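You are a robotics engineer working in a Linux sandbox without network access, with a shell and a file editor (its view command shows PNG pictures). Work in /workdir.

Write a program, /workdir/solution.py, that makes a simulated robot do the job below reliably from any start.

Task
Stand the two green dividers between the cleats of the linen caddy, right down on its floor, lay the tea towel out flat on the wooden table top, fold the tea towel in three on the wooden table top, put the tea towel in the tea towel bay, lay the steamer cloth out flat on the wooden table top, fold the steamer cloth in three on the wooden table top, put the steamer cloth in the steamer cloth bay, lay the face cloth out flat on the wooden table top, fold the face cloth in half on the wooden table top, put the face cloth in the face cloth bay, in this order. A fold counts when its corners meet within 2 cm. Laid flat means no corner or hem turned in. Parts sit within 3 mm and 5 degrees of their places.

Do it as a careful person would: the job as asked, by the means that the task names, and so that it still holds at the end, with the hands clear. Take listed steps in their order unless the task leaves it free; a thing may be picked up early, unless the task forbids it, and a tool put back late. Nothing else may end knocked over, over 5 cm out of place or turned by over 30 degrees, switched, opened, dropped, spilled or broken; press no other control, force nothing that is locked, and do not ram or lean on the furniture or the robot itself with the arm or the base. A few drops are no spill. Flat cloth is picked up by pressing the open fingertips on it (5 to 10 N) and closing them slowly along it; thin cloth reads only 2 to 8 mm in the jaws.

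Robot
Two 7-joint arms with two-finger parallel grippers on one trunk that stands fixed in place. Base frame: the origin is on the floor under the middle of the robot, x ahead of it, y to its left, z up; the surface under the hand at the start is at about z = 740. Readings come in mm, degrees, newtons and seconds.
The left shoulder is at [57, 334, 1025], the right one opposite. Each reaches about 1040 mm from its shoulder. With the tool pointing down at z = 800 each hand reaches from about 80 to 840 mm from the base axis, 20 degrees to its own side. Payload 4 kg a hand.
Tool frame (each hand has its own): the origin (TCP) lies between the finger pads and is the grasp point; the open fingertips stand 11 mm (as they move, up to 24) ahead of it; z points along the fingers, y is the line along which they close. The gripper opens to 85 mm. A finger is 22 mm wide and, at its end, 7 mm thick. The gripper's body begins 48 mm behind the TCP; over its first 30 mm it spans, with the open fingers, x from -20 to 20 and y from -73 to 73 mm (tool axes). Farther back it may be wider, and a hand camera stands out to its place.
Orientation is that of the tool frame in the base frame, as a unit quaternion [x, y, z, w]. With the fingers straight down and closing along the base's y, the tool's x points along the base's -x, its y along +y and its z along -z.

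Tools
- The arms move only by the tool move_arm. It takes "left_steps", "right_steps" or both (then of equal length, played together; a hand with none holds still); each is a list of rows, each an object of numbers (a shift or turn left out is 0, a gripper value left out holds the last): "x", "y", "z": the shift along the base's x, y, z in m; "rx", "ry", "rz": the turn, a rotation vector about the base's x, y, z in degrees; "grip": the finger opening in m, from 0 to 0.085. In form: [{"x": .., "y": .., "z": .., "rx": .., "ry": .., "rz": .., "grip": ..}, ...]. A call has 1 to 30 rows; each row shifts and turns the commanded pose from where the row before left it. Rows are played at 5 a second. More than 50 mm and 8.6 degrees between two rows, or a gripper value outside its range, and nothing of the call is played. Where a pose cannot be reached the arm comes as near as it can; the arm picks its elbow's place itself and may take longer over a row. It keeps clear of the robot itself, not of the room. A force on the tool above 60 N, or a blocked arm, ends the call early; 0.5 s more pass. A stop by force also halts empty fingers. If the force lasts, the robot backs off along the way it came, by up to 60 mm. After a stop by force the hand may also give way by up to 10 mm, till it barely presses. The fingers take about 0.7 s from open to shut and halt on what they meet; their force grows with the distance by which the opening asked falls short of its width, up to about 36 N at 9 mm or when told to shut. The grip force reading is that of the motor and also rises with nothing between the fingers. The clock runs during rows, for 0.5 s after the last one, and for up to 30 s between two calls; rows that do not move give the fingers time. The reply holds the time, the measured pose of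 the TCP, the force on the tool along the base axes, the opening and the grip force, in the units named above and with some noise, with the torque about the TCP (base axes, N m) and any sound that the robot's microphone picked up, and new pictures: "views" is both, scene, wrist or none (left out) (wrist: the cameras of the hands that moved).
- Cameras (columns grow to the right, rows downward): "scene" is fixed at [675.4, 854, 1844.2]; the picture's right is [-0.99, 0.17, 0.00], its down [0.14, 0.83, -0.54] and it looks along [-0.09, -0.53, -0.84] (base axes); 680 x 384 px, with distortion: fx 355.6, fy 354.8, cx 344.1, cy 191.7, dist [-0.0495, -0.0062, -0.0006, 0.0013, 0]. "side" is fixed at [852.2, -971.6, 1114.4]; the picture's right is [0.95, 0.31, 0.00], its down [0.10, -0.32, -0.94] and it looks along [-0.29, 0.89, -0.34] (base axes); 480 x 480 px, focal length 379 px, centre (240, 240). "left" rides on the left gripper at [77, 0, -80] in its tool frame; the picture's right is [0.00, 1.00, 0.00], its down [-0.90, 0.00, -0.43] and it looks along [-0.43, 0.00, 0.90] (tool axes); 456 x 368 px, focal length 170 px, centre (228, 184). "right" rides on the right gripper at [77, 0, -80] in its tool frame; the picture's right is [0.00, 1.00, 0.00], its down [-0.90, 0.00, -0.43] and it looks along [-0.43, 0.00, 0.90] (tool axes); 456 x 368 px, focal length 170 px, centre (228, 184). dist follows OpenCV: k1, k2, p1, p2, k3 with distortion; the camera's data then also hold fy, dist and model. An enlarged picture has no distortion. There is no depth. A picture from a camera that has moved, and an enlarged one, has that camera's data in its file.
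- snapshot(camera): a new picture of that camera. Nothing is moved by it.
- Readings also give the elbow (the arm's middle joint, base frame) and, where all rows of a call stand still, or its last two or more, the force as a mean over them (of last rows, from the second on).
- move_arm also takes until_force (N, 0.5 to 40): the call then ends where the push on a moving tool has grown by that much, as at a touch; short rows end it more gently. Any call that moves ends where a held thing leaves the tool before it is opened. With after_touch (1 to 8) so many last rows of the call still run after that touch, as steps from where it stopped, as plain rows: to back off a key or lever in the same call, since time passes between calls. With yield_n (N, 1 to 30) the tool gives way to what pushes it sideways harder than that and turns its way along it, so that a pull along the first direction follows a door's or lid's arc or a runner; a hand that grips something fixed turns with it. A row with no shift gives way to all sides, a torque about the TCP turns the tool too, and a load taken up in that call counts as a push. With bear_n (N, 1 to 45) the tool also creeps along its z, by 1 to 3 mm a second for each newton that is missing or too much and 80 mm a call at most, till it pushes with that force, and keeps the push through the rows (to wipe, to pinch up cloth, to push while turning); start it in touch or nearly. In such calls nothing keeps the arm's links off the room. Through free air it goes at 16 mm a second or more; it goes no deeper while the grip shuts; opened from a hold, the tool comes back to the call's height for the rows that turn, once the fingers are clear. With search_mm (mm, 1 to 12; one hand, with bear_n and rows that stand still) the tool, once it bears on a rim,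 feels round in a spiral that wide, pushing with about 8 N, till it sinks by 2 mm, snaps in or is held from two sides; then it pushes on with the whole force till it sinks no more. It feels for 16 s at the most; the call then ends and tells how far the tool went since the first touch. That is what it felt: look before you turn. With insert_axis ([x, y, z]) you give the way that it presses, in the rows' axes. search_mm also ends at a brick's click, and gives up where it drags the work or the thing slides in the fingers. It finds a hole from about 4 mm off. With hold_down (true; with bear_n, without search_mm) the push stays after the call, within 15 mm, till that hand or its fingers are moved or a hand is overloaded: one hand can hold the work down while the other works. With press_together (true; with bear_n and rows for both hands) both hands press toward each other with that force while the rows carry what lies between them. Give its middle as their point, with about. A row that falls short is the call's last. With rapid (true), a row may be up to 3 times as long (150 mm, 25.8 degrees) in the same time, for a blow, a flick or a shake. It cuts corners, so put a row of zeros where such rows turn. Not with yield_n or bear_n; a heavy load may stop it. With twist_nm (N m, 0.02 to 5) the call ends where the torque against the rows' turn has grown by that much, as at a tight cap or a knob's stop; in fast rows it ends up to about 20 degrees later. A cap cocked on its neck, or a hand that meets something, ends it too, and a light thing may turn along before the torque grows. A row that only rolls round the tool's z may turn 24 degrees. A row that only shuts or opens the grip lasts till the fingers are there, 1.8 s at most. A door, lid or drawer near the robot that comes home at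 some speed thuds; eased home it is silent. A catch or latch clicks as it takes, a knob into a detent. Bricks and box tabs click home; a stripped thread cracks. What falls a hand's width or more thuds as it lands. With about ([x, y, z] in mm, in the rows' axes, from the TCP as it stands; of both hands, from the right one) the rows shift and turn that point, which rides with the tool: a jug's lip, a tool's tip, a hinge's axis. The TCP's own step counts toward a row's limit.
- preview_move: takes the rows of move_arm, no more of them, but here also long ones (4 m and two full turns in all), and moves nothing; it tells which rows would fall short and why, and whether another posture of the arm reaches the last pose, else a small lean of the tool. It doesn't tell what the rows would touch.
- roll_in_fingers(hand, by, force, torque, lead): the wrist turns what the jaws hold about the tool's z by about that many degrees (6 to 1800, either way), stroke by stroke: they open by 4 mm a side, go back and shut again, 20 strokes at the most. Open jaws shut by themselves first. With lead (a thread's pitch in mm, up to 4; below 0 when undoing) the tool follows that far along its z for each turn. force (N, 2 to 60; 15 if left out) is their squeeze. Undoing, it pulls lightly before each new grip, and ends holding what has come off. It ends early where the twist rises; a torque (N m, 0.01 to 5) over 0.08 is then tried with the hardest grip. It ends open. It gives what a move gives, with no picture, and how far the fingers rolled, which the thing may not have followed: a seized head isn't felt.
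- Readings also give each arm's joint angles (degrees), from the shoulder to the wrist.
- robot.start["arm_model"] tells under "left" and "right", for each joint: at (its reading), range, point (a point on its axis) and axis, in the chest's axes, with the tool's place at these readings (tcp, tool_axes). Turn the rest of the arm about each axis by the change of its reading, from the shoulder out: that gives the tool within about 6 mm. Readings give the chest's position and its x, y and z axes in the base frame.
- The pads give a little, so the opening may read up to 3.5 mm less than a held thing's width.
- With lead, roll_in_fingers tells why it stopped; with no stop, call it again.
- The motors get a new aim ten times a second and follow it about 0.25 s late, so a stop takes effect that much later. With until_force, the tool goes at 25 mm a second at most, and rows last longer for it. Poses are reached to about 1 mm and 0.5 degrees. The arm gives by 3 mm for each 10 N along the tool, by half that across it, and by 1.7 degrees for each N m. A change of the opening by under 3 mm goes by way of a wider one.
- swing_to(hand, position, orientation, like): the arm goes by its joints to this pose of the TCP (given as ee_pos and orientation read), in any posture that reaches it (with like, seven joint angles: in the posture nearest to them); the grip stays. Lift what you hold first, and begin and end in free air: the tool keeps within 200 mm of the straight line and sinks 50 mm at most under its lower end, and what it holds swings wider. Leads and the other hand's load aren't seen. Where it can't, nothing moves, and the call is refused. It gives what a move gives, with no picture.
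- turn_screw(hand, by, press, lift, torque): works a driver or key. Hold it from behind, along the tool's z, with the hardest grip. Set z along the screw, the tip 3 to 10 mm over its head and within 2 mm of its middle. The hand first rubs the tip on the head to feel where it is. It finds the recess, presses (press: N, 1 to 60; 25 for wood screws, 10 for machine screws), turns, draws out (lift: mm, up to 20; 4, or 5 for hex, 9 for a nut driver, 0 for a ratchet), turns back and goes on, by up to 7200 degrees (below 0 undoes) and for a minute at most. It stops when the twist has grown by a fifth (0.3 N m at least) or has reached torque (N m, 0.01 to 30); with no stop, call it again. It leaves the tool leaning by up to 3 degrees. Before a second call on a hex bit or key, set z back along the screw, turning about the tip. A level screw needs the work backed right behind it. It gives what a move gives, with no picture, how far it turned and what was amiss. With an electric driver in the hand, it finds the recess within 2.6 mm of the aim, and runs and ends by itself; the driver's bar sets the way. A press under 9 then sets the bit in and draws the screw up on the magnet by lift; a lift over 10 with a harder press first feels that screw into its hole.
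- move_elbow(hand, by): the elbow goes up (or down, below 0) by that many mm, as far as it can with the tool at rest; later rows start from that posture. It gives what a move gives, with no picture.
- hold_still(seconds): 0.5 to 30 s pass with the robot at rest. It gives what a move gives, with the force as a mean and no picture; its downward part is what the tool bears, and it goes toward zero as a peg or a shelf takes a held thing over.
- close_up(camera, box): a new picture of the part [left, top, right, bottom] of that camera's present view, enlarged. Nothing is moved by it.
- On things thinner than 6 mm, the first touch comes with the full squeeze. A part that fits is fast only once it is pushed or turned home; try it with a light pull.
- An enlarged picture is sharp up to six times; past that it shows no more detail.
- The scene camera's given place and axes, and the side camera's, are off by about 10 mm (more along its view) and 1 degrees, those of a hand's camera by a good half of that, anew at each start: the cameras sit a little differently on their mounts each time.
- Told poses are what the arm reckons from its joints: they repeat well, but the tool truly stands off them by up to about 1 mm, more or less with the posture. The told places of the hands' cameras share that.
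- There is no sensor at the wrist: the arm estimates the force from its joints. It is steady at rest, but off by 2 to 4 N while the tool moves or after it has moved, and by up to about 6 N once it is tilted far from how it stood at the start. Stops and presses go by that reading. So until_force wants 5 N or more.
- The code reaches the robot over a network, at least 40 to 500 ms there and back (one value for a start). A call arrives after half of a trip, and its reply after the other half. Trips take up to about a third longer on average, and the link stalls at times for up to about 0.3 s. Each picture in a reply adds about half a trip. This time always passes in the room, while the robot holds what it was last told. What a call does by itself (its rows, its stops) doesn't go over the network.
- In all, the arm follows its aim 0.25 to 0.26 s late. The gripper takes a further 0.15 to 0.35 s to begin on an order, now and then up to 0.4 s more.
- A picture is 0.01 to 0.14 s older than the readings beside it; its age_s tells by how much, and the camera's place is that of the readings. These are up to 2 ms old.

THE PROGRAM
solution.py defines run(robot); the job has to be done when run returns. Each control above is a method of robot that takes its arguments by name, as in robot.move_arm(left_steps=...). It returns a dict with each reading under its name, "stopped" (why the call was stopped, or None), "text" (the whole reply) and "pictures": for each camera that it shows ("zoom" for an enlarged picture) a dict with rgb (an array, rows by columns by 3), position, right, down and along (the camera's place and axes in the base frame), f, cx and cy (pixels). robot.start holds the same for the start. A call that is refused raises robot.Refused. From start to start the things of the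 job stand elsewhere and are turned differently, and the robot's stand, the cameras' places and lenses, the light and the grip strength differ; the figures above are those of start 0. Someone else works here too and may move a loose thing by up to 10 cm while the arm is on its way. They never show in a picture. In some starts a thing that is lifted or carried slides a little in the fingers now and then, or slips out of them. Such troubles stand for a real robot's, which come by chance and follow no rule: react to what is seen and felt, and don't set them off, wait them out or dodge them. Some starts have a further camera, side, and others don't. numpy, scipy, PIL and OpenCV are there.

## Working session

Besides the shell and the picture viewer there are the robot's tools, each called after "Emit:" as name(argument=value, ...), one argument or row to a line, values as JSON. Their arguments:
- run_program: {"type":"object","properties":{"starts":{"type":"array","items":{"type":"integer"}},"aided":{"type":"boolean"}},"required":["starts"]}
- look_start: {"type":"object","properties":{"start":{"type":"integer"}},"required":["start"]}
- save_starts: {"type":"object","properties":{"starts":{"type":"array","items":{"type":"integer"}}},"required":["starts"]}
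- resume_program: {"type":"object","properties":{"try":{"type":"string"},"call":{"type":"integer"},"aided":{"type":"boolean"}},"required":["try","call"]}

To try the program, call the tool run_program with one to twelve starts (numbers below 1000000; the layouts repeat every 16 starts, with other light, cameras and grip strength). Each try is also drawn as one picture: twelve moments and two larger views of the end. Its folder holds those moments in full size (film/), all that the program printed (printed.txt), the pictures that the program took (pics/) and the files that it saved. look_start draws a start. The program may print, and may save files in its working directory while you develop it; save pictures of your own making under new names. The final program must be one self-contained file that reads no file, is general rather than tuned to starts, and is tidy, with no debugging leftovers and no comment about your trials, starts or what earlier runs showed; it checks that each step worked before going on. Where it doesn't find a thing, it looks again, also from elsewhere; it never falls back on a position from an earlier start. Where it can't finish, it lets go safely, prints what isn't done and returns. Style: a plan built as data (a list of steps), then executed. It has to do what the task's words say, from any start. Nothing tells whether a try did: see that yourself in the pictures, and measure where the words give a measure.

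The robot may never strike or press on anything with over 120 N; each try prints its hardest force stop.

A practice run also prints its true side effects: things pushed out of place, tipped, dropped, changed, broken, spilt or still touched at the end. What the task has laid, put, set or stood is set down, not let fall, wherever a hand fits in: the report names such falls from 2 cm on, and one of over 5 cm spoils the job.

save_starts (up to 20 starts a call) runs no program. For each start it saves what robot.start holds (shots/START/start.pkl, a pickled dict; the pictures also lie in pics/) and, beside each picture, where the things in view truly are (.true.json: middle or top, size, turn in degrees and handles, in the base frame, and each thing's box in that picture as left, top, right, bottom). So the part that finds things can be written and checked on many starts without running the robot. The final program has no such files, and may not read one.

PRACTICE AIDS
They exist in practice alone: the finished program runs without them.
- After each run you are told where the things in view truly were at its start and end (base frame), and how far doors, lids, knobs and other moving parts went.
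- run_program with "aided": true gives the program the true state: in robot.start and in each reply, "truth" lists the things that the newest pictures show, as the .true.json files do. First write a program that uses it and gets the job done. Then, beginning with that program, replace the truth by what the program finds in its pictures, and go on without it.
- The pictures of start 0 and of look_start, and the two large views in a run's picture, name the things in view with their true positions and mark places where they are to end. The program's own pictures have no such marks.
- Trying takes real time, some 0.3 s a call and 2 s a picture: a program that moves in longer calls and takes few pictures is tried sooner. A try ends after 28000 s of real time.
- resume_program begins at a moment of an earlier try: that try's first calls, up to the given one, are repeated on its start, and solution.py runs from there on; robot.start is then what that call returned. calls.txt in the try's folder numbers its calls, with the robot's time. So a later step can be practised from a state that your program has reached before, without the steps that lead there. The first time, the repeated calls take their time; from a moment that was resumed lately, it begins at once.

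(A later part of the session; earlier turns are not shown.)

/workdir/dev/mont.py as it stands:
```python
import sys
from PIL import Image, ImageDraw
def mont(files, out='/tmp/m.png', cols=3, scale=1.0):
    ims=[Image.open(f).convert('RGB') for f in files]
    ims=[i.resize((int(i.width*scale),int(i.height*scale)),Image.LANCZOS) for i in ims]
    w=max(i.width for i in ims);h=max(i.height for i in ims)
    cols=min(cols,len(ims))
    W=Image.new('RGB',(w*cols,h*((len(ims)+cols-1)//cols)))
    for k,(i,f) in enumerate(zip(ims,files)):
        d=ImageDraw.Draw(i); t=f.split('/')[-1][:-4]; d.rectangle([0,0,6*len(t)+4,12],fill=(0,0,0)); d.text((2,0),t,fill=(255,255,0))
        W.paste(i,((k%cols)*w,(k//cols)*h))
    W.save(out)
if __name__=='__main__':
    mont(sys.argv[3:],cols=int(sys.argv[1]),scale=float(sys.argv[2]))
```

Emit:
run_program(
  starts=[0,1,2,3,4,5],
  aided=true,
)

```text
start 0: the program crashed; ended at 73 s after 23 calls; force stops 0; side effects: none; picture: runs/005_start0/film.png
truly, at the start (base frame, mm): caddy divider middle [584.0, 6.0, 761.0], turned 3.0 degrees; caddy divider middle [542.0, -59.0, 761.0], turned -1.0 degrees; tea towel middle [402.0, 385.0, 756.0], its own corners [[360.0, 509.0, 759.0], [326.0, 453.0, 741.0], [536.0, 284.0, 741.0], [403.0, 390.0, 768.0]], 26% lying open; wooden table top top [651.0, 150.0, 740.0], turned -90.0 degrees; tea towel bay top [434.0, -260.0, 746.0], turned -90.0 degrees; steamer cloth middle [671.0, 411.0, 756.0], its own corners [[641.0, 472.0, 743.0], [671.0, 373.0, 741.0], [701.0, 314.0, 741.0], [711.0, 525.0, 741.0]], 32% lying open; steamer cloth bay top [588.0, -260.0, 746.0], turned -90.0 degrees; face cloth middle [764.0, 107.0, 757.0], its own corners [[705.0, 182.0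, 743.0], [727.0, 60.0, 743.0], [847.0, 4.0, 743.0], [809.0, 192.0, 744.0]], 34% lying open; face cloth bay top [738.0, -260.0, 746.0], turned -90.0 degrees; linen caddy middle [584.0, -260.0, 762.0], turned -90.0 degrees
truly, at the end (base frame, mm): caddy divider middle [652.0, -258.0, 787.0], turned 90.0 degrees; caddy divider middle [522.0, -259.0, 767.0], turned 90.0 degrees; tea towel middle [402.0, 385.0, 756.0], its own corners [[360.0, 509.0, 759.0], [326.0, 453.0, 741.0], [536.0, 284.0, 741.0], [403.0, 390.0, 768.0]], 26% lying open; wooden table top top [651.0, 150.0, 740.0], turned -90.0 degrees; tea towel bay top [434.0, -260.0, 746.0], turned -90.0 degrees; steamer cloth middle [538.0, 659.0, 749.0], its own corners [[534.0, 632.0, 741.0], [692.0, 664.0, 744.0], [591.0, 655.0, 744.0], [368.0, 671.0, 741.0]], 57% lying open; steamer cloth bay top [588.0, -260.0, 746.0], turned -90.0 degrees; face cloth middle [764.0, 107.0, 757.0], its own corners [[705.0, 182.0, 743.0], [727.0, 60.0, 743.0], [847.0, 4.0, 743.0], [809.0, 192.0, 744.0]], 34% lying open; face cloth bay top [738.0, -260.0, 746.0], turned -90.0 degrees; linen caddy middle [584.0, -260.0, 762.0], turned -90.0 degrees; hob four zone key middle [51.0, 622.0, 916.0], slid to -0.0 (shut 0.0, open 2.0); hob three zone key middle [11.0, 622.0, 916.0], slid to -0.0 (shut 0.0, open 2.0); hob two zone key middle [-29.0, 622.0, 916.0], slid to -0.0 (shut 0.0, open 2.0); orange t-shirt middle [455.0, -644.0, 777.0], its own corners (two of the hem, then the upper outer ends) [[385.0, -646.0, 747.0], [446.0, -647.0, 746.0], [485.0, -741.0, 746.0], [398.0, -566.0, 751.0]], the middle of its top edge [540.0, -643.0, 748.0], 19% lying open
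truly, parts that move: hob four zone key slides from 0 (shut) to 2 (open) mm: -0 at the start, -0 to -0 on the way, -0 at the end; hob three zone key slides from 0 (shut) to 2 (open) mm: -0 at the start, -0 to -0 on the way, -0 at the end; hob two zone key slides from 0 (shut) to 2 (open) mm: -0 at the start, -0 to -0 on the way, -0 at the end
/workdir/runs/005_start0
tea towel
Traceback (most recent call last):
  File "solution.py", line 348, in run
    hang_lay(robot, a, n, exposed(robot, n), V(near + 60 + L, edge + y), V(near + 60, edge + y), L)
    ~~~~~~~~^^^^^^^^^^^^^^^^^^^^^^^^^^^^^^^^^^^^^^^^^^^^^^^^^^^^^^^^^^^^^^^^^^^^^^^^^^^^^^^^^^^^^^^
  File "solution.py", line 282, in hang_lay
    _, P, yaw, pitch = stance(a, 'left', c[k][:2] + 12 * d, TZ, heading(d))
    ^^^^^^^^^^^^^^^^
TypeError: cannot unpack non-iterable NoneType object

start 1: the program crashed; ended at 93 s after 31 calls; force stops 2, the hardest at 66 N; side effects: none; picture: runs/005_start1/film.png
truly, at the start (base frame, mm): caddy divider middle [426.0, 251.0, 761.0], turned -7.0 degrees; caddy divider middle [562.0, 132.0, 761.0], turned 7.0 degrees; tea towel middle [367.0, 515.0, 755.0], its own corners [[320.0, 645.0, 767.0], [302.0, 588.0, 742.0], [484.0, 471.0, 741.0], [397.0, 474.0, 757.0]], 25% lying open; wooden table top top [601.0, 300.0, 740.0], turned -90.0 degrees; tea towel bay top [384.0, -110.0, 746.0], turned -90.0 degrees; steamer cloth middle [616.0, 584.0, 759.0], its own corners [[567.0, 629.0, 741.0], [621.0, 532.0, 741.0], [577.0, 552.0, 796.0], [621.0, 700.0, 741.0]], 25% lying open; steamer cloth bay top [538.0, -110.0, 746.0], turned -90.0 degrees; face cloth middle [761.0, 302.0, 759.0], its own corners [[675.0, 337.0, 743.0], [718.0, 263.0, 744.0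], [882.0, 239.0, 743.0], [752.0, 400.0, 745.0]], 37% lying open; face cloth bay top [688.0, -110.0, 746.0], turned -90.0 degrees; orange t-shirt middle [607.0, -513.0, 778.0], its own corners (two of the hem, then the upper outer ends) [[591.0, -556.0, 746.0], [594.0, -490.0, 746.0], [590.0, -423.0, 746.0], [646.0, -571.0, 746.0]], the middle of its top edge [611.0, -476.0, 793.0], 18% lying open; washing basket middle [503.0, -505.0, 777.0], turned -90.0 degrees; orange t-shirt middle [405.0, -494.0, 777.0], its own corners (two of the hem, then the upper outer ends) [[335.0, -496.0, 747.0], [396.0, -497.0, 746.0], [435.0, -591.0, 746.0], [348.0, -416.0, 751.0]], the middle of its top edge [490.0, -493.0, 748.0], 19% lying open; linen caddy middle [534.0, -110.0, 762.0], turned -90.0 degrees
truly, at the end (base frame, mm): caddy divider middle [603.0, -113.0, 787.0], turned 90.0 degrees; caddy divider middle [473.0, -111.0, 767.0], turned 90.0 degrees; tea towel middle [367.0, 515.0, 755.0], its own corners [[320.0, 645.0, 767.0], [302.0, 588.0, 742.0], [478.0, 473.0, 742.0], [398.0, 474.0, 757.0]], 25% lying open; wooden table top top [601.0, 300.0, 740.0], turned -90.0 degrees; tea towel bay top [384.0, -110.0, 746.0], turned -90.0 degrees; steamer cloth middle [474.0, 818.0, 749.0], its own corners [[495.0, 804.0, 741.0], [624.0, 838.0, 755.0], [527.0, 919.0, 734.0], [315.0, 820.0, 741.0]], 58% lying open; steamer cloth bay top [538.0, -110.0, 746.0], turned -90.0 degrees; face cloth middle [761.0, 302.0, 759.0], its own corners [[675.0, 337.0, 743.0], [718.0, 263.0, 744.0], [882.0, 239.0, 743.0], [752.0, 400.0, 745.0]], 37% lying open; face cloth bay top [688.0, -110.0, 746.0], turned -90.0 degrees; linen caddy middle [534.0, -110.0, 762.0], turned -90.0 degrees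; orange t-shirt middle [405.0, -494.0, 777.0], its own corners (two of the hem, then the upper outer ends) [[335.0, -496.0, 747.0], [396.0, -497.0, 746.0], [435.0, -591.0, 746.0], [348.0, -416.0, 751.0]], the middle of its top edge [490.0, -493.0, 748.0], 19% lying open; washing basket middle [503.0, -505.0, 777.0], turned -90.0 degrees; orange t-shirt middle [607.0, -513.0, 778.0], its own corners (two of the hem, then the upper outer ends) [[591.0, -556.0, 746.0], [594.0, -490.0, 746.0], [590.0, -423.0, 746.0], [646.0, -571.0, 746.0]], the middle of its top edge [611.0, -476.0, 793.0], 18% lying open
/workdir/runs/005_start1
face cloth
Traceback (most recent call last):
  File "solution.py", line 352, in run
    hang_lay(robot, a, name, k, V(near + 170, edge + 50), V(near + 170, edge + 50 + D), D)
    ~~~~~~~~^^^^^^^^^^^^^^^^^^^^^^^^^^^^^^^^^^^^^^^^^^^^^^^^^^^^^^^^^^^^^^^^^^^^^^^^^^^^^^
  File "solution.py", line 282, in hang_lay
    _, P, yaw, pitch = stance(a, 'left', c[k][:2] + 12 * d, TZ, heading(d))
    ^^^^^^^^^^^^^^^^
TypeError: cannot unpack non-iterable NoneType object

start 2: the program ran to its end; ended at 150 s after 52 calls; force stops 3, the hardest at 82 N; side effects: none; picture: runs/005_start2/film.png
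truly, at the start (base frame, mm): caddy divider middle [420.0, 173.0, 761.0], turned 34.0 degrees; caddy divider middle [408.0, 49.0, 761.0], turned 4.0 degrees; tea towel middle [320.0, 447.0, 756.0], its own corners [[240.0, 563.0, 764.0], [222.0, 504.0, 741.0], [462.0, 391.0, 741.0], [444.0, 418.0, 741.0]], 27% lying open; wooden table top top [551.0, 250.0, 740.0], turned -90.0 degrees; tea towel bay top [335.0, -160.0, 746.0], turned -90.0 degrees; steamer cloth middle [621.0, 489.0, 755.0], its own corners [[607.0, 542.0, 741.0], [587.0, 441.0, 748.0], [626.0, 411.0, 748.0], [686.0, 595.0, 741.0]], 32% lying open; steamer cloth bay top [488.0, -160.0, 746.0], turned -90.0 degrees; face cloth middle [654.0, 217.0, 760.0], its own corners [[579.0, 281.0, 743.0], [602.0, 180.0, 743.0], [777.0, 137.0, 743.0], [698.0, 306.0, 744.0]], 34% lying open; face cloth bay top [638.0, -160.0, 746.0], turned -90.0 degrees; linen caddy middle [485.0, -160.0, 762.0], turned -90.0 degrees
truly, at the end (base frame, mm): caddy divider middle [551.0, -165.0, 789.0], turned 91.0 degrees; caddy divider middle [420.0, -169.0, 787.0], turned 91.0 degrees; tea towel middle [337.0, 471.0, 755.0], its own corners [[196.0, 546.0, 752.0], [222.0, 504.0, 741.0], [480.0, 412.0, 741.0], [481.0, 474.0, 741.0]], 34% lying open; wooden table top top [551.0, 250.0, 740.0], turned -90.0 degrees; tea towel bay top [332.0, -171.0, 746.0], turned -88.0 degrees; steamer cloth middle [422.0, 777.0, 751.0], its own corners [[456.0, 743.0, 741.0], [536.0, 789.0, 742.0], [486.0, 825.0, 746.0], [266.0, 767.0, 741.0]], 42% lying open; steamer cloth bay top [485.0, -167.0, 746.0], turned -88.0 degrees; face cloth middle [662.0, 213.0, 758.0], its own corners [[576.0, 273.0, 743.0], [603.0, 182.0, 744.0],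 [786.0, 134.0, 743.0], [701.0, 305.0, 744.0]], 36% lying open; face cloth bay top [635.0, -163.0, 746.0], turned -88.0 degrees; linen caddy middle [481.0, -167.0, 762.0], turned -88.0 degrees; orange t-shirt middle [355.0, -544.0, 777.0], its own corners (two of the hem, then the upper outer ends) [[285.0, -546.0, 747.0], [346.0, -547.0, 746.0], [385.0, -641.0, 746.0], [298.0, -465.0, 751.0]], the middle of its top edge [441.0, -543.0, 748.0], 19% lying open; washing basket middle [453.0, -555.0, 777.0], turned -90.0 degrees; orange t-shirt middle [557.0, -563.0, 778.0], its own corners (two of the hem, then the upper outer ends) [[541.0, -606.0, 746.0], [544.0, -540.0, 746.0], [540.0, -473.0, 746.0], [596.0, -621.0, 746.0]], the middle of its top edge [561.0, -526.0, 793.0], 18% lying open
/workdir/runs/005_start2
tea towel
GAP 300 [294, 51, 274, 62]
LAID 0.34 [294, 51, 274, 62]

start 3: the program crashed; ended at 99 s after 31 calls; force stops 2, the hardest at 90 N; side effects: none; picture: runs/005_start3/film.png
truly, at the start (base frame, mm): caddy divider middle [476.0, 71.0, 761.0], turned 150.0 degrees; caddy divider middle [514.0, -41.0, 761.0], turned 2.0 degrees; tea towel middle [415.0, 406.0, 758.0], its own corners [[346.0, 520.0, 757.0], [331.0, 460.0, 741.0], [543.0, 317.0, 741.0], [433.0, 394.0, 783.0]], 24% lying open; wooden table top top [651.0, 150.0, 740.0], turned -90.0 degrees; tea towel bay top [435.0, -260.0, 746.0], turned -90.0 degrees; steamer cloth middle [718.0, 440.0, 759.0], its own corners [[654.0, 492.0, 741.0], [718.0, 381.0, 741.0], [682.0, 395.0, 765.0], [717.0, 546.0, 741.0]], 25% lying open; steamer cloth bay top [588.0, -260.0, 746.0], turned -90.0 degrees; face cloth middle [782.0, 155.0, 759.0], its own corners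 [[708.0, 220.0, 743.0], [729.0, 123.0, 743.0], [881.0, 51.0, 743.0], [809.0, 252.0, 744.0]], 38% lying open; face cloth bay top [738.0, -260.0, 746.0], turned -90.0 degrees; orange t-shirt middle [455.0, -644.0, 777.0], its own corners (two of the hem, then the upper outer ends) [[385.0, -646.0, 747.0], [446.0, -647.0, 746.0], [485.0, -741.0, 746.0], [398.0, -565.0, 751.0]], the middle of its top edge [541.0, -643.0, 748.0], 19% lying open; washing basket middle [553.0, -655.0, 777.0], turned -90.0 degrees; orange t-shirt middle [657.0, -663.0, 778.0], its own corners (two of the hem, then the upper outer ends) [[641.0, -706.0, 746.0], [644.0, -640.0, 746.0], [640.0, -573.0, 746.0], [696.0, -721.0, 746.0]], the middle of its top edge [661.0, -626.0, 793.0], 18% lying open; linen caddy middle [585.0, -260.0, 762.0], turned -90.0 degrees
truly, at the end (base frame, mm): caddy divider middle [654.0, -260.0, 789.0], turned -90.0 degrees; caddy divider middle [523.0, -260.0, 767.0], turned 90.0 degrees; tea towel middle [582.0, 554.0, 751.0], its own corners [[755.0, 582.0, 741.0], [710.0, 444.0, 741.0], [365.0, 546.0, 741.0], [547.0, 514.0, 741.0]], 48% lying open; wooden table top top [651.0, 150.0, 740.0], turned -90.0 degrees; tea towel bay top [435.0, -260.0, 746.0], turned -90.0 degrees; steamer cloth middle [489.0, 664.0, 749.0], its own corners [[511.0, 559.0, 740.0], [632.0, 659.0, 741.0], [539.0, 678.0, 754.0], [352.0, 672.0, 741.0]], 48% lying open; steamer cloth bay top [588.0, -260.0, 746.0], turned -90.0 degrees; face cloth middle [782.0, 155.0, 759.0], its own corners [[708.0, 220.0, 743.0], [729.0, 123.0, 743.0], [881.0, 51.0, 743.0], [809.0, 252.0, 744.0]], 38% lying open; face cloth bay top [738.0, -260.0, 746.0], turned -90.0 degrees; linen caddy middle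 [585.0, -260.0, 762.0], turned -90.0 degrees; hob four zone key middle [51.0, 622.0, 916.0], slid to -0.0 (shut 0.0, open 2.0); hob three zone key middle [11.0, 622.0, 916.0], slid to -0.0 (shut 0.0, open 2.0); hob two zone key middle [-29.0, 622.0, 916.0], slid to -0.0 (shut 0.0, open 2.0); orange t-shirt middle [455.0, -644.0, 777.0], its own corners (two of the hem, then the upper outer ends) [[385.0, -646.0, 747.0], [446.0, -647.0, 746.0], [485.0, -741.0, 746.0], [398.0, -565.0, 751.0]], the middle of its top edge [541.0, -643.0, 748.0], 19% lying open
truly, parts that move: hob four zone key slides from 0 (shut) to 2 (open) mm: -0 at the start, -0 to -0 on the way, -0 at the end; hob three zone key slides from 0 (shut) to 2 (open) mm: -0 at the start, -0 to -0 on the way, -0 at the end; hob two zone key slides from 0 (shut) to 2 (open) mm: -0 at the start, -0 to -0 on the way, -0 at the end
/workdir/runs/005_start3
face cloth
Traceback (most recent call last):
  File "solution.py", line 352, in run
    hang_lay(robot, a, name, k, V(near + 170, edge + 50), V(near + 170, edge + 50 + D), D)
    ~~~~~~~~^^^^^^^^^^^^^^^^^^^^^^^^^^^^^^^^^^^^^^^^^^^^^^^^^^^^^^^^^^^^^^^^^^^^^^^^^^^^^^
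  File "solution.py", line 282, in hang_lay
    _, P, yaw, pitch = stance(a, 'left', c[k][:2] + 12 * d, TZ, heading(d))
    ^^^^^^^^^^^^^^^^
TypeError: cannot unpack non-iterable NoneType object

start 4: the program crashed; ended at 76 s after 23 calls; force stops 0; side effects: none; picture: runs/005_start4/film.png
truly, at the start (base frame, mm): caddy divider middle [580.0, 105.0, 761.0], turned 67.0 degrees; caddy divider middle [509.0, -76.0, 761.0], turned 1.0 degrees; tea towel middle [465.0, 367.0, 755.0], its own corners [[434.0, 487.0, 753.0], [397.0, 436.0, 743.0], [597.0, 297.0, 741.0], [467.0, 351.0, 744.0]], 25% lying open; wooden table top top [651.0, 150.0, 740.0], turned -90.0 degrees; tea towel bay top [434.0, -260.0, 746.0], turned -90.0 degrees; steamer cloth middle [714.0, 398.0, 761.0], its own corners [[652.0, 428.0, 741.0], [705.0, 347.0, 741.0], [689.0, 361.0, 795.0], [735.0, 491.0, 741.0]], 22% lying open; steamer cloth bay top [588.0, -260.0, 746.0], turned -90.0 degrees; face cloth middle [828.0, 183.0, 759.0], its own corners [[763.0, 253.0, 743.0], [771.0, 155.0, 744.0], [916.0, 70.0, 743.0], [868.0, 277.0, 745.0]], 38% lying open; face cloth bay top [738.0, -260.0, 746.0], turned -90.0 degrees; orange t-shirt middle [455.0, -644.0, 777.0], its own corners (two of the hem, then the upper outer ends) [[385.0, -646.0, 747.0], [446.0, -647.0, 746.0], [485.0, -741.0, 746.0], [398.0, -566.0, 751.0]], the middle of its top edge [540.0, -643.0, 748.0], 19% lying open; washing basket middle [553.0, -655.0, 777.0], turned -90.0 degrees; orange t-shirt middle [657.0, -663.0, 778.0], its own corners (two of the hem, then the upper outer ends) [[641.0, -706.0, 746.0], [644.0, -640.0, 746.0], [640.0, -573.0, 746.0], [696.0, -721.0, 746.0]], the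 middle of its top edge [661.0, -626.0, 793.0], 18% lying open
truly, at the end (base frame, mm): caddy divider middle [653.0, -259.0, 767.0], turned 90.0 degrees; caddy divider middle [522.0, -259.0, 787.0], turned 90.0 degrees; tea towel middle [465.0, 367.0, 755.0], its own corners [[434.0, 487.0, 753.0], [397.0, 436.0, 743.0], [597.0, 297.0, 741.0], [467.0, 351.0, 744.0]], 25% lying open; wooden table top top [651.0, 150.0, 740.0], turned -90.0 degrees; tea towel bay top [434.0, -259.0, 746.0], turned -90.0 degrees; steamer cloth middle [716.0, 406.0, 759.0], its own corners [[652.0, 428.0, 741.0], [705.0, 347.0, 741.0], [696.0, 378.0, 802.0], [738.0, 500.0, 741.0]], 24% lying open; steamer cloth bay top [588.0, -259.0, 746.0], turned -90.0 degrees; face cloth middle [828.0, 183.0, 759.0], its own corners [[763.0, 253.0, 743.0], [771.0, 155.0, 744.0], [916.0, 70.0, 743.0], [868.0, 277.0, 745.0]], 38% lying open; face cloth bay top [738.0, -259.0, 746.0], turned -90.0 degrees; linen caddy middle [584.0, -259.0, 762.0], turned -90.0 degrees; orange t-shirt middle [455.0, -644.0, 777.0], its own corners (two of the hem, then the upper outer ends) [[385.0, -646.0, 747.0], [446.0, -647.0, 746.0], [485.0, -741.0, 746.0], [398.0, -566.0, 751.0]], the middle of its top edge [540.0, -643.0, 748.0], 19% lying open
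/workdir/runs/005_start4
tea towel
Traceback (most recent call last):
  File "solution.py", line 348, in run
    hang_lay(robot, a, n, exposed(robot, n), V(near + 60 + L, edge + y), V(near + 60, edge + y), L)
    ~~~~~~~~^^^^^^^^^^^^^^^^^^^^^^^^^^^^^^^^^^^^^^^^^^^^^^^^^^^^^^^^^^^^^^^^^^^^^^^^^^^^^^^^^^^^^^^
  File "solution.py", line 282, in hang_lay
    _, P, yaw, pitch = stance(a, 'left', c[k][:2] + 12 * d, TZ, heading(d))
    ^^^^^^^^^^^^^^^^
TypeError: cannot unpack non-iterable NoneType object

start 5: the program crashed; ended at 91 s after 31 calls; force stops 2, the hardest at 60 N; side effects: none; picture: runs/005_start5/film.png
truly, at the start (base frame, mm): caddy divider middle [547.0, 46.0, 761.0], turned -5.0 degrees; caddy divider middle [498.0, -22.0, 761.0], turned -3.0 degrees; tea towel middle [363.0, 430.0, 756.0], its own corners [[322.0, 560.0, 759.0], [284.0, 508.0, 744.0], [470.0, 331.0, 748.0], [470.0, 354.0, 741.0]], 26% lying open; wooden table top top [601.0, 200.0, 740.0], turned -90.0 degrees; tea towel bay top [384.0, -210.0, 746.0], turned -90.0 degrees; steamer cloth middle [640.0, 528.0, 758.0], its own corners [[587.0, 549.0, 741.0], [645.0, 464.0, 741.0], [691.0, 495.0, 741.0], [610.0, 642.0, 741.0]], 29% lying open; steamer cloth bay top [538.0, -210.0, 746.0], turned -90.0 degrees; face cloth middle [668.0, 241.0, 757.0], its own corners [[565.0, 260.0, 743.0], [632.0, 195.0, 751.0], [805.0, 211.0, 743.0], [634.0, 334.0, 744.0]], 39% lying open; face cloth bay top [688.0, -210.0, 746.0], turned -90.0 degrees; linen caddy middle [534.0, -210.0, 762.0], turned -90.0 degrees
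truly, at the end (base frame, mm): caddy divider middle [603.0, -210.0, 787.0], turned 90.0 degrees; caddy divider middle [473.0, -209.0, 787.0], turned 90.0 degrees; tea towel middle [544.0, 611.0, 749.0], its own corners [[739.0, 692.0, 745.0], [668.0, 564.0, 741.0], [317.0, 605.0, 745.0], [484.0, 589.0, 741.0]], 51% lying open; wooden table top top [601.0, 200.0, 740.0], turned -90.0 degrees; tea towel bay top [384.0, -210.0, 746.0], turned -90.0 degrees; steamer cloth middle [453.0, 711.0, 744.0], its own corners [[435.0, 660.0, 741.0], [616.0, 711.0, 746.0], [504.0, 813.0, 688.0], [299.0, 729.0, 741.0]], 71% lying open; steamer cloth bay top [538.0, -210.0, 746.0], turned -90.0 degrees; face cloth middle [668.0, 241.0, 757.0], its own corners [[565.0, 260.0, 743.0], [632.0, 195.0, 751.0], [805.0, 211.0, 743.0], [634.0, 334.0, 744.0]], 39% lying open; face cloth bay top [688.0, -210.0, 746.0], turned -90.0 degrees; linen caddy middle [534.0, -210.0, 762.0], turned -90.0 degrees; orange t-shirt middle [405.0, -594.0, 777.0], its own corners (two of the hem, then the upper outer ends) [[335.0, -596.0, 747.0], [396.0, -597.0, 746.0], [435.0, -691.0, 746.0], [348.0, -516.0, 751.0]], the middle of its top edge [490.0, -593.0, 748.0], 19% lying open; washing basket middle [503.0, -605.0, 777.0], turned -90.0 degrees; orange t-shirt middle [607.0, -613.0, 778.0], its own corners (two of the hem, then the upper outer ends) [[591.0, -656.0, 746.0], [594.0, -590.0, 746.0], [590.0, -523.0, 746.0], [646.0, -671.0, 746.0]], the middle of its top edge [611.0, -576.0, 793.0], 18% lying open
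/workdir/runs/005_start5
face cloth
Traceback (most recent call last):
  File "solution.py", line 352, in run
    hang_lay(robot, a, name, k, V(near + 170, edge + 50), V(near + 170, edge + 50 + D), D)
    ~~~~~~~~^^^^^^^^^^^^^^^^^^^^^^^^^^^^^^^^^^^^^^^^^^^^^^^^^^^^^^^^^^^^^^^^^^^^^^^^^^^^^^
  File "solution.py", line 282, in hang_lay
    _, P, yaw, pitch = stance(a, 'left', c[k][:2] + 12 * d, TZ, heading(d))
    ^^^^^^^^^^^^^^^^
TypeError: cannot unpack non-iterable NoneType object
```

```bash
cd /workdir; cut -c1-190 runs/005_start2/log.txt | head -75
```

```text
/workdir/runs/005_start2
  #1 t=8.6 real=16 swing_to 0  L [520.2, 399.9, 1100.3] F[-1.2, -0.3, 0.5] o85.2/0 j[-9, 10, 3, 87, -4, 68, 12]
  #2 t=16.7 real=29 swing_to 0  R [519.8, -250.3, 1099.5] F[1.1, -0.1, -0.3] o85.2/0 j[13, 10, 1, 87, 3, 68, -12]
  #5 t=20.2 real=37 move_arm 13  R [420.7, 174.4, 844.2] F[-1.2, -0.6, 0.0] o24.4/0 j[49, 53, -11, 61, 10, 66, -26]
  #6 t=22.6 real=41 move_arm 4  R [420.3, 173.6, 784.3] F[-0.2, 1.1, -1.5] o12.0/42 j[49, 57, -11, 65, 10, 59, -27]
  #7 t=25.6 real=49 move_arm 10  R [553.1, -159.0, 846.2] F[0.0, 0.2, -1.7] o12.0/42 j[2, 44, -29, 86, 23, 56, 53]
  #8 t=26.6 real=52 move_arm 2  R [554.3, -159.0, 833.2] F[0.7, -0.4, -1.1] o12.0/42 j[3, 45, -28, 86, 24, 55, 52]
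  #9 t=28.6 real=55 move_arm 10 {'until_force': 10} R [554.6, -158.7, 811.6] F[0.6, 0.7, 1.4] o12.0/42 j[2, 47, -28, 88, 25, 51, 52]
     STOP stopped in row 7 (right hand): the force on the tool changed by as much as was asked; the commanded pose now l
INSERT [ 1.1  1.3 21.6]
  #10 t=30.2 real=59 move_arm 3  R [553.0, -161.3, 880.0] F[0.4, 0.9, -1.1] o30.0/0 j[2, 41, -29, 84, 22, 61, 53]
  #11 t=33.4 real=65 move_arm 13  R [407.8, 47.9, 843.7] F[-0.2, 0.8, -0.3] o24.0/0 j[43, 40, -6, 88, 4, 53, -46]
  #12 t=35.6 real=68 move_arm 4  R [407.7, 48.4, 784.2] F[-2.2, 0.9, 1.3] o12.0/42 j[44, 46, -6, 91, 5, 45, -47]
  #13 t=38.9 real=76 move_arm 13  R [422.8, -160.4, 846.1] F[-1.0, -0.5, -1.7] o12.0/42 j[5, 32, -30, 110, 23, 44, 42]
  #14 t=39.9 real=78 move_arm 2  R [423.0, -160.7, 833.3] F[0.5, 2.3, -0.5] o12.0/42 j[5, 33, -29, 111, 24, 42, 42]
  #15 t=42.0 real=82 move_arm 10 {'until_force': 10} R [422.8, -158.9, 810.9] F[-1.2, 2.9, -0.6] o12.0/42 j[8, 36, -26, 112, 27, 39, 39]
     STOP stopped in row 7 (right hand): the force on the tool changed by as much as was asked; the commanded pose now l
INSERT [-0.7  1.1 20.9]
  #16 t=43.6 real=87 move_arm 3  R [423.8, -162.1, 879.7] F[-1.0, -0.3, -1.3] o30.0/0 j[1, 28, -33, 109, 20, 48, 46]
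  #17 t=46.8 real=92 move_arm 13  R [470.3, -251.6, 949.8] F[0.2, 0.9, -1.9] o30.0/0 j[4, 15, -10, 110, 7, 45, -18]
tea towel
  TRUTH steamer cloth [[607, 542, 741], [587, 441, 748], [626, 411, 748], [686, 595, 741]] 0.32 789.0
  TRUTH steamer cloth [[607, 542, 741], [587, 441, 748], [626, 411, 748], [686, 595, 741]] 0.32 789.0
  #18 t=49.2 real=96 move_arm 9  L [679.6, 585.2, 835.0] F[0.5, 1.0, 2.6] o36.9/0 j[-23, 61, 0, 45, 0, 74, 54]
  #19 t=50.2 real=98 move_arm 2  L [679.4, 585.0, 774.2] F[-2.0, 2.2, 0.4] o36.9/0 j[-23, 65, 0, 48, 0, 67, 54]
  #20 t=51.4 real=101 move_arm 3 {'bear_n': 7} L [679.7, 584.9, 766.1] F[-0.3, 1.3, 1.8] o36.9/0 j[-23, 65, 0, 48, 0, 66, 54]
  #21 t=55.6 real=120 move_arm 8 {'bear_n': 7} L [680.2, 584.6, 765.8] F[0.7, -0.7, 6.5] o1.6/42 j[-22, 65, 0, 49, 0, 66, 54]
  #22 t=60.5 real=140 move_arm 21  L [617.0, 760.2, 1134.3] F[0.1, 0.9, 1.2] o1.6/42 j[-28, 34, 23, 52, -17, 65, -43]
  #23 t=65.7 real=164 move_arm 20  L [264.7, 763.7, 830.5] F[36.2, 3.3, -18.3] o22.4/0 j[-52, 38, 20, 97, -15, 48, -11]
  TRUTH face cloth [[579, 281, 743], [602, 180, 743], [777, 137, 743], [698, 306, 744]] 0.34 793.0
  TRUTH face cloth [[579, 281, 743], [602, 180, 743], [777, 137, 743], [698, 306, 744]] 0.34 793.0
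  #24 t=70.2 real=175 move_arm 19  L [743.2, 144.5, 844.8] F[-0.6, 2.6, -0.1] o36.4/0 j[22, 65, 16, 35, -6, 78, -73]
  #25 t=71.4 real=179 move_arm 3  L [765.1, 141.2, 786.2] F[-2.3, 0.7, 0.4] o36.4/0 j[21, 74, 15, 25, -7, 79, -73]
  #26 t=72.7 real=184 move_arm 3 {'bear_n': 7} L [764.7, 141.4, 779.8] F[-0.6, 0.2, 1.6] o36.4/0 j[21, 74, 15, 25, -7, 78, -73]
  #27 t=76.2 real=197 move_arm 8 {'bear_n': 7} L [766.0, 142.0, 773.0] F[-4.6, 0.6, 6.6] o0.0/34 j[21, 75, 15, 26, -7, 77, -73]
  #28 t=82.5 real=215 move_arm 27  L [604.7, 634.4, 1123.6] F[0.6, 0.5, 1.7] o0.0/34 j[-38, 27, -16, 62, 9, 68, 114]
  #29 t=88.1 real=226 move_arm 20  L [248.2, 634.8, 799.4] F[0.6, 1.6, -1.5] o24.8/0 j[-70, 32, -14, 122, 12, 28, 139]
     STOP stopped in row 20 (left hand): the force on the tool passed its limit at 82 N (the readings are from after the
  #30 t=89.0 real=230 move_arm 14  L [250.6, 631.9, 801.1] F[1.0, 2.3, -3.3] o22.4/0 j[-73, 32, -16, 122, 11, 28, 141] | R [470.2, -251.1, 949.6] F[-1.7, 0.5, -1.9] o30.0/0 j[4, 15, -10, 110
     STOP stopped in row 2 (left hand): the force on the tool passed its limit at 60 N (the readings are from after the 
  TRUTH tea towel [[240, 563, 764], [222, 504, 741], [462, 391, 741], [444, 418, 741]] 0.27 799.0
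  TRUTH tea towel [[240, 563, 764], [222, 504, 741], [462, 391, 741], [444, 418, 741]] 0.27 799.0
  #32 t=90.2 real=234 move_arm 21  L [253.1, 627.5, 800.7] F[1.2, 2.7, -7.4] o35.6/0 j[-75, 32, -18, 121, 9, 29, 143]
     STOP stopped in row 2 (left hand): the force on the tool passed its limit at 71 N (the readings are from after the 
  #33 t=94.8 real=254 move_arm 20  L [450.8, 395.3, 776.6] F[-2.5, 1.8, 1.2] o29.6/0 j[15, 40, 36, 117, -42, 35, -19]
  #34 t=96.0 real=259 move_arm 3 {'bear_n': 7} L [450.7, 395.4, 772.8] F[-1.0, -0.8, 0.3] o29.6/0 j[14, 40, 35, 117, -42, 35, -18]
  #35 t=99.2 real=272 move_arm 8 {'bear_n': 7} L [450.5, 395.8, 766.5] F[1.5, 2.1, 5.5] o0.0/34 j[14, 41, 34, 118, -43, 34, -18]
  #36 t=103.2 real=284 move_arm 17  L [372.8, 56.5, 1232.3] F[0.2, 0.5, 2.8] o0.0/34 j[63, -12, 17, 93, 6, 63, -47]
  #37 t=109.6 real=302 move_arm 25  L [384.6, 528.1, 842.7] F[-2.3, -0.6, 1.1] o24.8/0 j[-3, 30, 39, 117, -28, 42, 60]
  #38 t=112.4 real=308 move_arm 10  L [293.6, 258.7, 1118.9] F[-0.1, 2.3, 1.2] o85.2/0 j[31, -20, 4, 111, 9, 76, -28] | R [470.8, -250.5, 949.7] F[-0.4, -0.4, -1.0] o30.0/0 j[4, 15, -10, 110
  TRUTH tea towel [[196, 546, 752], [222, 504, 741], [472, 410, 741], [471, 471, 741]] 0.32 786.0
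  TRUTH tea towel [[196, 546, 752], [222, 504, 741], [472, 410, 741], [471, 471, 741]] 0.32 786.0
  #40 t=116.3 real=316 move_arm 15  L [457.8, 476.4, 834.4] F[-9.2, 9.6, 4.7] o36.0/0 j[-5, 33, 24, 109, -22, 42, -47] | R [467.7, 399.8, 832.0] F[7.9, -9.2, -3.9] o36.0/0 j[55, 73, -24, 26,
  #41 t=117.3 real=320 move_arm 2  L [455.6, 478.5, 775.2] F[-12.9, 10.3, 7.3] o36.0/0 j[-10, 39, 18, 113, -27, 32, -42] | R [462.9, 402.9, 773.5] F[12.7, -11.9, -5.1] o36.0/0 j[55, 76, -24,
  #42 t=118.5 real=323 move_arm 3 {'bear_n': 7} L [456.0, 480.7, 773.1] F[-11.7, 14.8, 1.3] o36.0/0 j[-10, 39, 18, 112, -27, 32, -42] | R [465.1, 408.5, 771.1] F[9.4, -15.5, 1.3] o36.0/0 j[5
  #43 t=132.4 real=366 move_arm 8 {'bear_n': 7} L [455.8, 478.3, 766.2] F[-11.7, 9.8, 9.6] o0.0/27 j[-11, 40, 17, 113, -28, 31, -41] | R [467.2, 415.0, 767.2] F[11.0, -11.2, 4.6] o0.0/30 j[5
  #44 t=136.6 real=374 move_arm 18  L [652.2, 237.3, 1178.4] F[-0.6, 1.1, -0.4] o0.0/27 j[24, 19, 20, 67, -6, 66, -51] | R [628.3, 68.7, 1168.7] F[-0.5, 1.3, 0.1] o0.0/25 j[32, 24, -4, 69, 2
  #46 t=140.2 real=383 move_arm 9 {'until_force': 5} L [646.3, 308.7, 1181.5] F[-0.2, 0.8, 3.3] o0.0/27 j[16, 16, 20, 71, -9, 64, -41] | R [647.0, 1.3, 1180.3] F[0.9, 1.7, -1.2] o0.0/25 j[28
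  TRUTH tea towel [[196, 546, 752], [222, 504, 741], [480, 412, 741], [481, 474, 741]] 0.34 786.0
GAP 300 [294, 51, 274, 62]
  #48 t=144.7 real=391 move_arm 17  L [289.4, 305.6, 802.7] F[-1.0, 0.8, 0.9] o0.0/27 j[9, 21, 4, 145, -6, 14, -44] | R [260.4, 11.8, 787.2] F[1.2, -0.9, 1.6] o0.0/25 j[58, 35, -2, 116, 3, 2
     ! left hand out of reach, approached as far as the arm can: row 16 (row 16: joint 4 at its end (1 is at the shoulder); short by 33.0 mm and 0.0 degrees)
  #50 t=146.8 real=395 move_arm 10  L [287.0, 305.7, 801.7] F[1.0, 1.1, 2.1] o22.0/0 j[1, 22, -6, 145, 10, 14, -62] | R [250.7, 9.8, 783.9] F[3.4, 2.0, -0.4] o21.6/0 j[59, 35, -2, 117, 3, 28
     ! left hand out of reach, approached as far as the arm can: row 2 (row 2: joint 4 at its end (1 is at the shoulder); short by 15.0 mm and 0.0 degrees)
  #51 t=149.7 real=398 move_arm 10  L [314.4, 157.3, 1120.0] F[1.7, 2.1, 2.4] o85.2/0 j[11, -10, -27, 102, 5, 75, -38] | R [469.6, -250.6, 949.9] F[-0.5, 0.5, -1.4] o22.0/0 j[-8, 16, -25, 10
  TRUTH tea towel [[196, 546, 752], [222, 504, 741], [480, 412, 741], [481, 474, 741]] 0.34 786.0
LAID 0.34 [294, 51, 274, 62]
```

```bash
cd /workdir; rm /tmp/m.png; ls runs/005_start{1,3,5}/pics/*zoom.png; python3 dev/mont.py 3 1 runs/005_start{1,3,5}/pics/*zoom.png runs/005_start{1,3,5}/film/11*.png; grep -h -A3 bear runs/005_start5/log.txt | cut -c1-150 | head -20
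```

```text
runs/005_start1/pics/045_zoom.png
runs/005_start3/pics/045_zoom.png
runs/005_start5/pics/044_zoom.png
  #20 t=53.9 real=112 move_arm 3 {'bear_n': 7} L [613.3, 630.5, 764.2] F[-0.2, 0.0, 1.5] o36.8/1 j[-26, 60, 7, 62, -7, 59, 18]
  #21 t=57.2 real=127 move_arm 8 {'bear_n': 7} L [614.7, 630.3, 765.3] F[-0.4, -3.1, 7.5] o1.6/33 j[-26, 60, 7, 62, -7, 59, 18]
  #22 t=61.1 real=145 move_arm 16  L [664.0, 711.2, 1131.8] F[0.3, -0.1, -1.0] o1.6/32 j[-21, 34, 24, 56, -18, 60, -48]
  #23 t=66.4 real=172 move_arm 20  L [313.9, 714.9, 836.7] F[35.9, 3.4, -20.9] o22.0/0 j[-42, 36, 21, 101, -16, 47, -18]
  TRUTH tea towel [[322, 560, 759], [284, 508, 744], [470, 331, 748], [470, 354, 741]] 0.26 797.0
--
  #26 t=72.6 real=186 move_arm 3 {'bear_n': 7} L [461.2, 339.2, 765.0] F[1.3, -1.2, 2.2] o36.0/0 j[3, 38, 6, 116, -9, 26, -38]
  #27 t=76.9 real=202 move_arm 8 {'bear_n': 7} L [461.9, 339.4, 765.6] F[-1.0, 2.5, 7.1] o1.6/30 j[4, 38, 7, 116, -8, 26, -38]
  #28 t=83.6 real=236 move_arm 25  L [755.2, 580.8, 1225.3] F[-0.4, 0.3, -0.2] o1.6/30 j[-27, 26, -13, 62, 11, 40, 103]
  #29 t=89.7 real=269 move_arm 25  L [296.5, 586.0, 798.5] F[3.4, 0.5, -4.5] o25.2/0 j[-57, 31, -12, 124, 14, 27, 123]
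     STOP stopped in row 25 (left hand): the force on the tool passed its limit at 60 N (the readings are from after the
```

View /tmp/m.png

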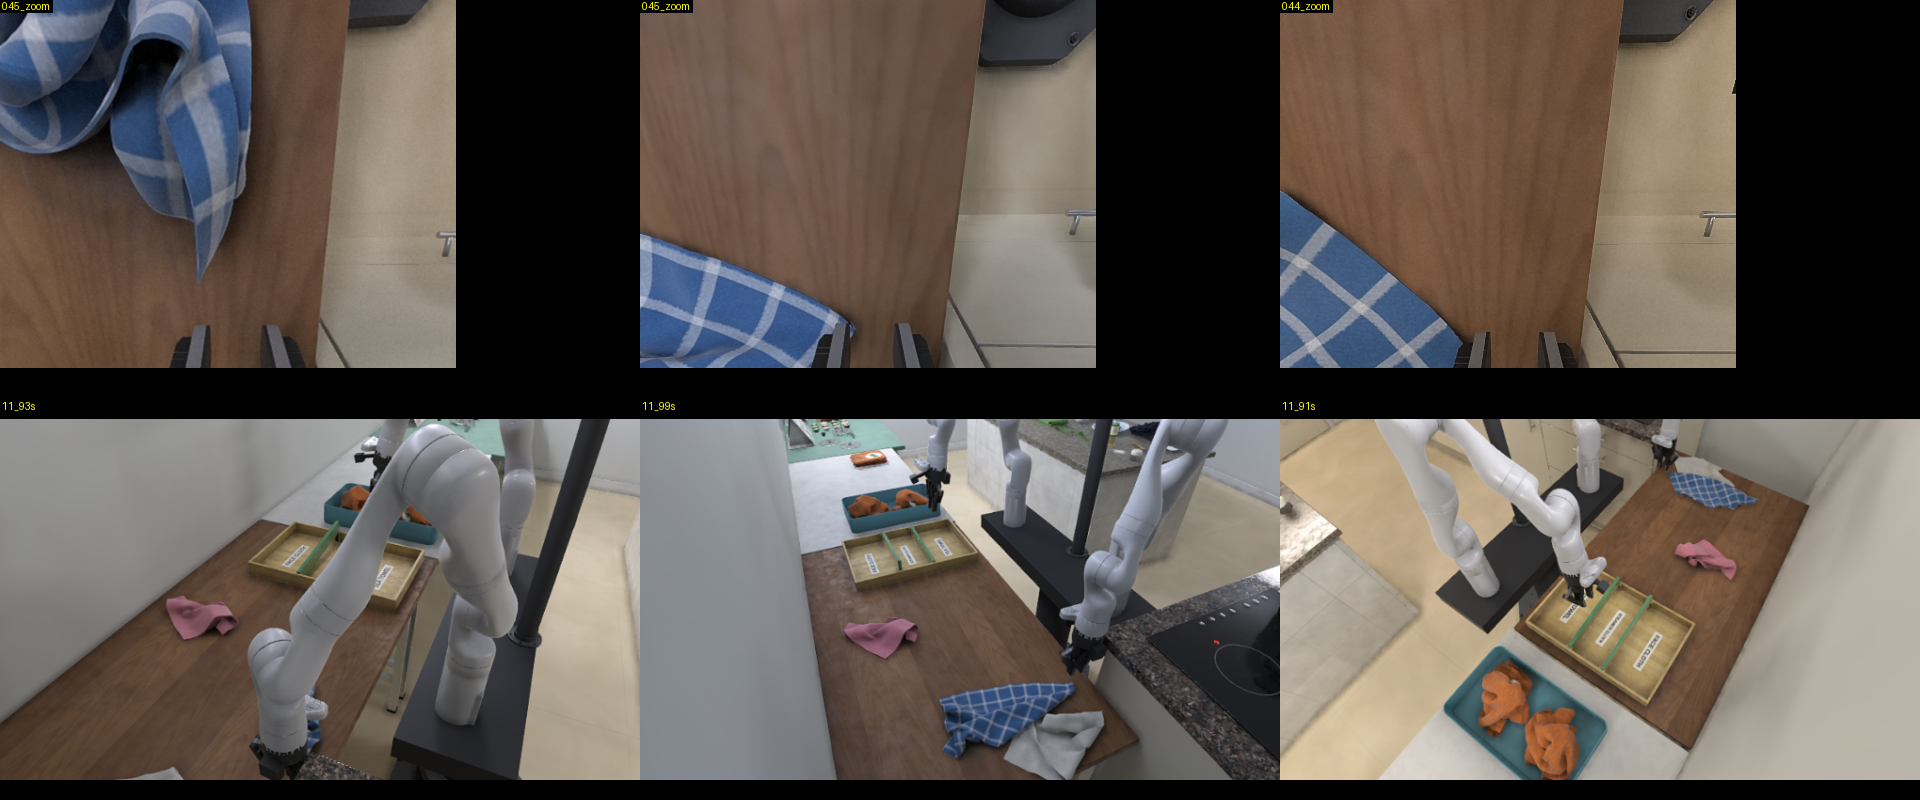

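```bash
cd /workdir; cat > dev/p2_view.py <<'E'

# ---------------------------------------------------------------- pictures

FINGER_SHADOW = [(-0.50, 0.20), (-0.34, 0.20), (-0.36, 0.45), (-0.52, 0.85), (0.52, 0.85), (0.36, 0.45), (0.34, 0.20),
                 (0.50, 0.20), (0.85, 0.50), (1.5, 0.55), (1.5, 1.3), (-1.5, 1.3), (-1.5, 0.55), (-0.85, 0.50)]


class View:
    """One picture with the geometry of its camera; mount is the correction of a hand camera's told place."""

    def __init__(self, picture, mount=np.zeros(6), on_hand=True):
        self.picture = picture
        self.on_hand = on_hand
        told = Rotation.from_matrix(np.transpose([picture[k] for k in ("right", "down", "along")]))
        self.axes = (told * Rotation.from_rotvec(mount[3:], degrees=True)).as_matrix()
        self.eye = picture["position"] + told.apply(mount[:3])
        self.focal = np.array([picture["f"], picture.get("fy", picture["f"])])
        self.centre = np.array([picture["cx"], picture["cy"]]) - 0.5
        self.lens = picture.get("dist", np.zeros(5))

    def slopes(self, points):
        local = (np.asarray(points, float) - self.eye) @ self.axes
        return local[..., :2] / np.maximum(local[..., 2:], 1.0)

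    def pixels(self, points):
        slopes = self.slopes(points)
        r2 = np.minimum((slopes ** 2).sum(-1, keepdims=True), 2.5)
        return slopes * (1 + self.lens[0] * r2 + self.lens[1] * r2 ** 2) * self.focal + self.centre

    def rays(self, pixels):
        slopes = (np.asarray(pixels, float) - self.centre) / self.focal
        return np.concatenate([slopes, np.ones_like(slopes[..., :1])], -1) @ self.axes.T

    def on_level(self, pixels, z):
        rays = self.rays(pixels)
        return (self.eye + rays * (z - self.eye[2]) / rays[..., 2:])[..., :2]

    def clear_part(self):
        """The pixels that the hand's own open fingers do not cover."""
        clear = np.ones(self.picture["rgb"].shape[:2], np.uint8)
        if self.on_hand:
            cv2.fillPoly(clear, [np.int32(np.array(FINGER_SHADOW) * self.focal + self.centre)], 0)
        return clear


class Plan:
    """A view redrawn as a map of one level: rows run along x, columns along y."""

    def __init__(self, view, low, high, z, cell=1.0):
        self.view, self.low, self.z, self.cell = view, np.array(low, float), z, cell
        xs, ys = (np.arange(a, b, cell) for a, b in zip(low, high))
        grid = np.stack(np.broadcast_arrays(xs[:, None], ys[None, :], z), -1)
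        where = view.pixels(grid).astype(np.float32)
        self.rgb = cv2.remap(view.picture["rgb"], where, None, cv2.INTER_CUBIC)
        self.seen = cv2.remap(cv2.erode(view.clear_part(), np.ones((3, 3)), borderValue=0), where, None, cv2.INTER_NEAREST) > 0

    def xy(self, cells):
        """Base-frame places of (column, row) cells."""
        return self.low + np.asarray(cells, float)[..., ::-1] * self.cell

    def cells(self, xy):
        return ((np.asarray(xy, float) - self.low) / self.cell)[..., ::-1]

E
cat > dev/lib.py <<'E'
import pickle, json, glob, os, sys
from PIL import Image
for _f in sorted(glob.glob('/workdir/dev/p[0-9]*_*.py')): exec(compile(open(_f).read(), _f, 'exec'))
def load(f):
    d = json.load(open(f[:-4] + '.json')); d = {k: (np.array(v) if isinstance(v, list) else v) for k, v in d.items()}
    d['rgb'] = np.array(Image.open(f).convert('RGB')); return d
def show(ims, cols=3, out='/tmp/m.png', flip=False):
    ims = [np.stack([i] * 3, -1) if i.ndim == 2 else i for i in ims]
    ims = [np.clip(i, 0, 255).astype(np.uint8) if i.dtype != bool else i.astype(np.uint8) * 255 for i in ims]
    if flip: ims = [i[::-1, ::-1] for i in ims]
    h = max(i.shape[0] for i in ims) + 2; w = max(i.shape[1] for i in ims) + 2; cols = min(cols, len(ims))
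    W = np.zeros((h * ((len(ims) + cols - 1) // cols), w * cols, 3), np.uint8)
    for k, i in enumerate(ims): W[k // cols * h:k // cols * h + i.shape[0], k % cols * w:k % cols * w + i.shape[1]] = i
    Image.fromarray(W).save(out)
def V(*a): return np.array(a, float)
E
cat > /tmp/t.py <<'E'
exec(open('/workdir/dev/lib.py').read())
ims=[]
for s in (0,1,6):
    log,truth=pickle.load(open(f'runs/004_start{s}/cal.pkl','rb'))
    c=np.array(truth['linen caddy'][0]['centre'])[:2]+[-50,620]
    for h,p,q,pic,o in [l for l in log if l[0]=='left'][:4]:
        P=Plan(View(pic),c-[200,240],c+[240,240],740,1.2)
        g=np.log(P.rgb.astype(np.float32).sum(2)+10)
        hp=cv2.GaussianBlur(g,(0,0),1.2)-cv2.GaussianBlur(g,(0,0),8)
        ims.append((128+hp*1500)*P.seen)
show(ims,4,flip=True)
E
python3 /tmp/t.py
```

```text
(no output)
```

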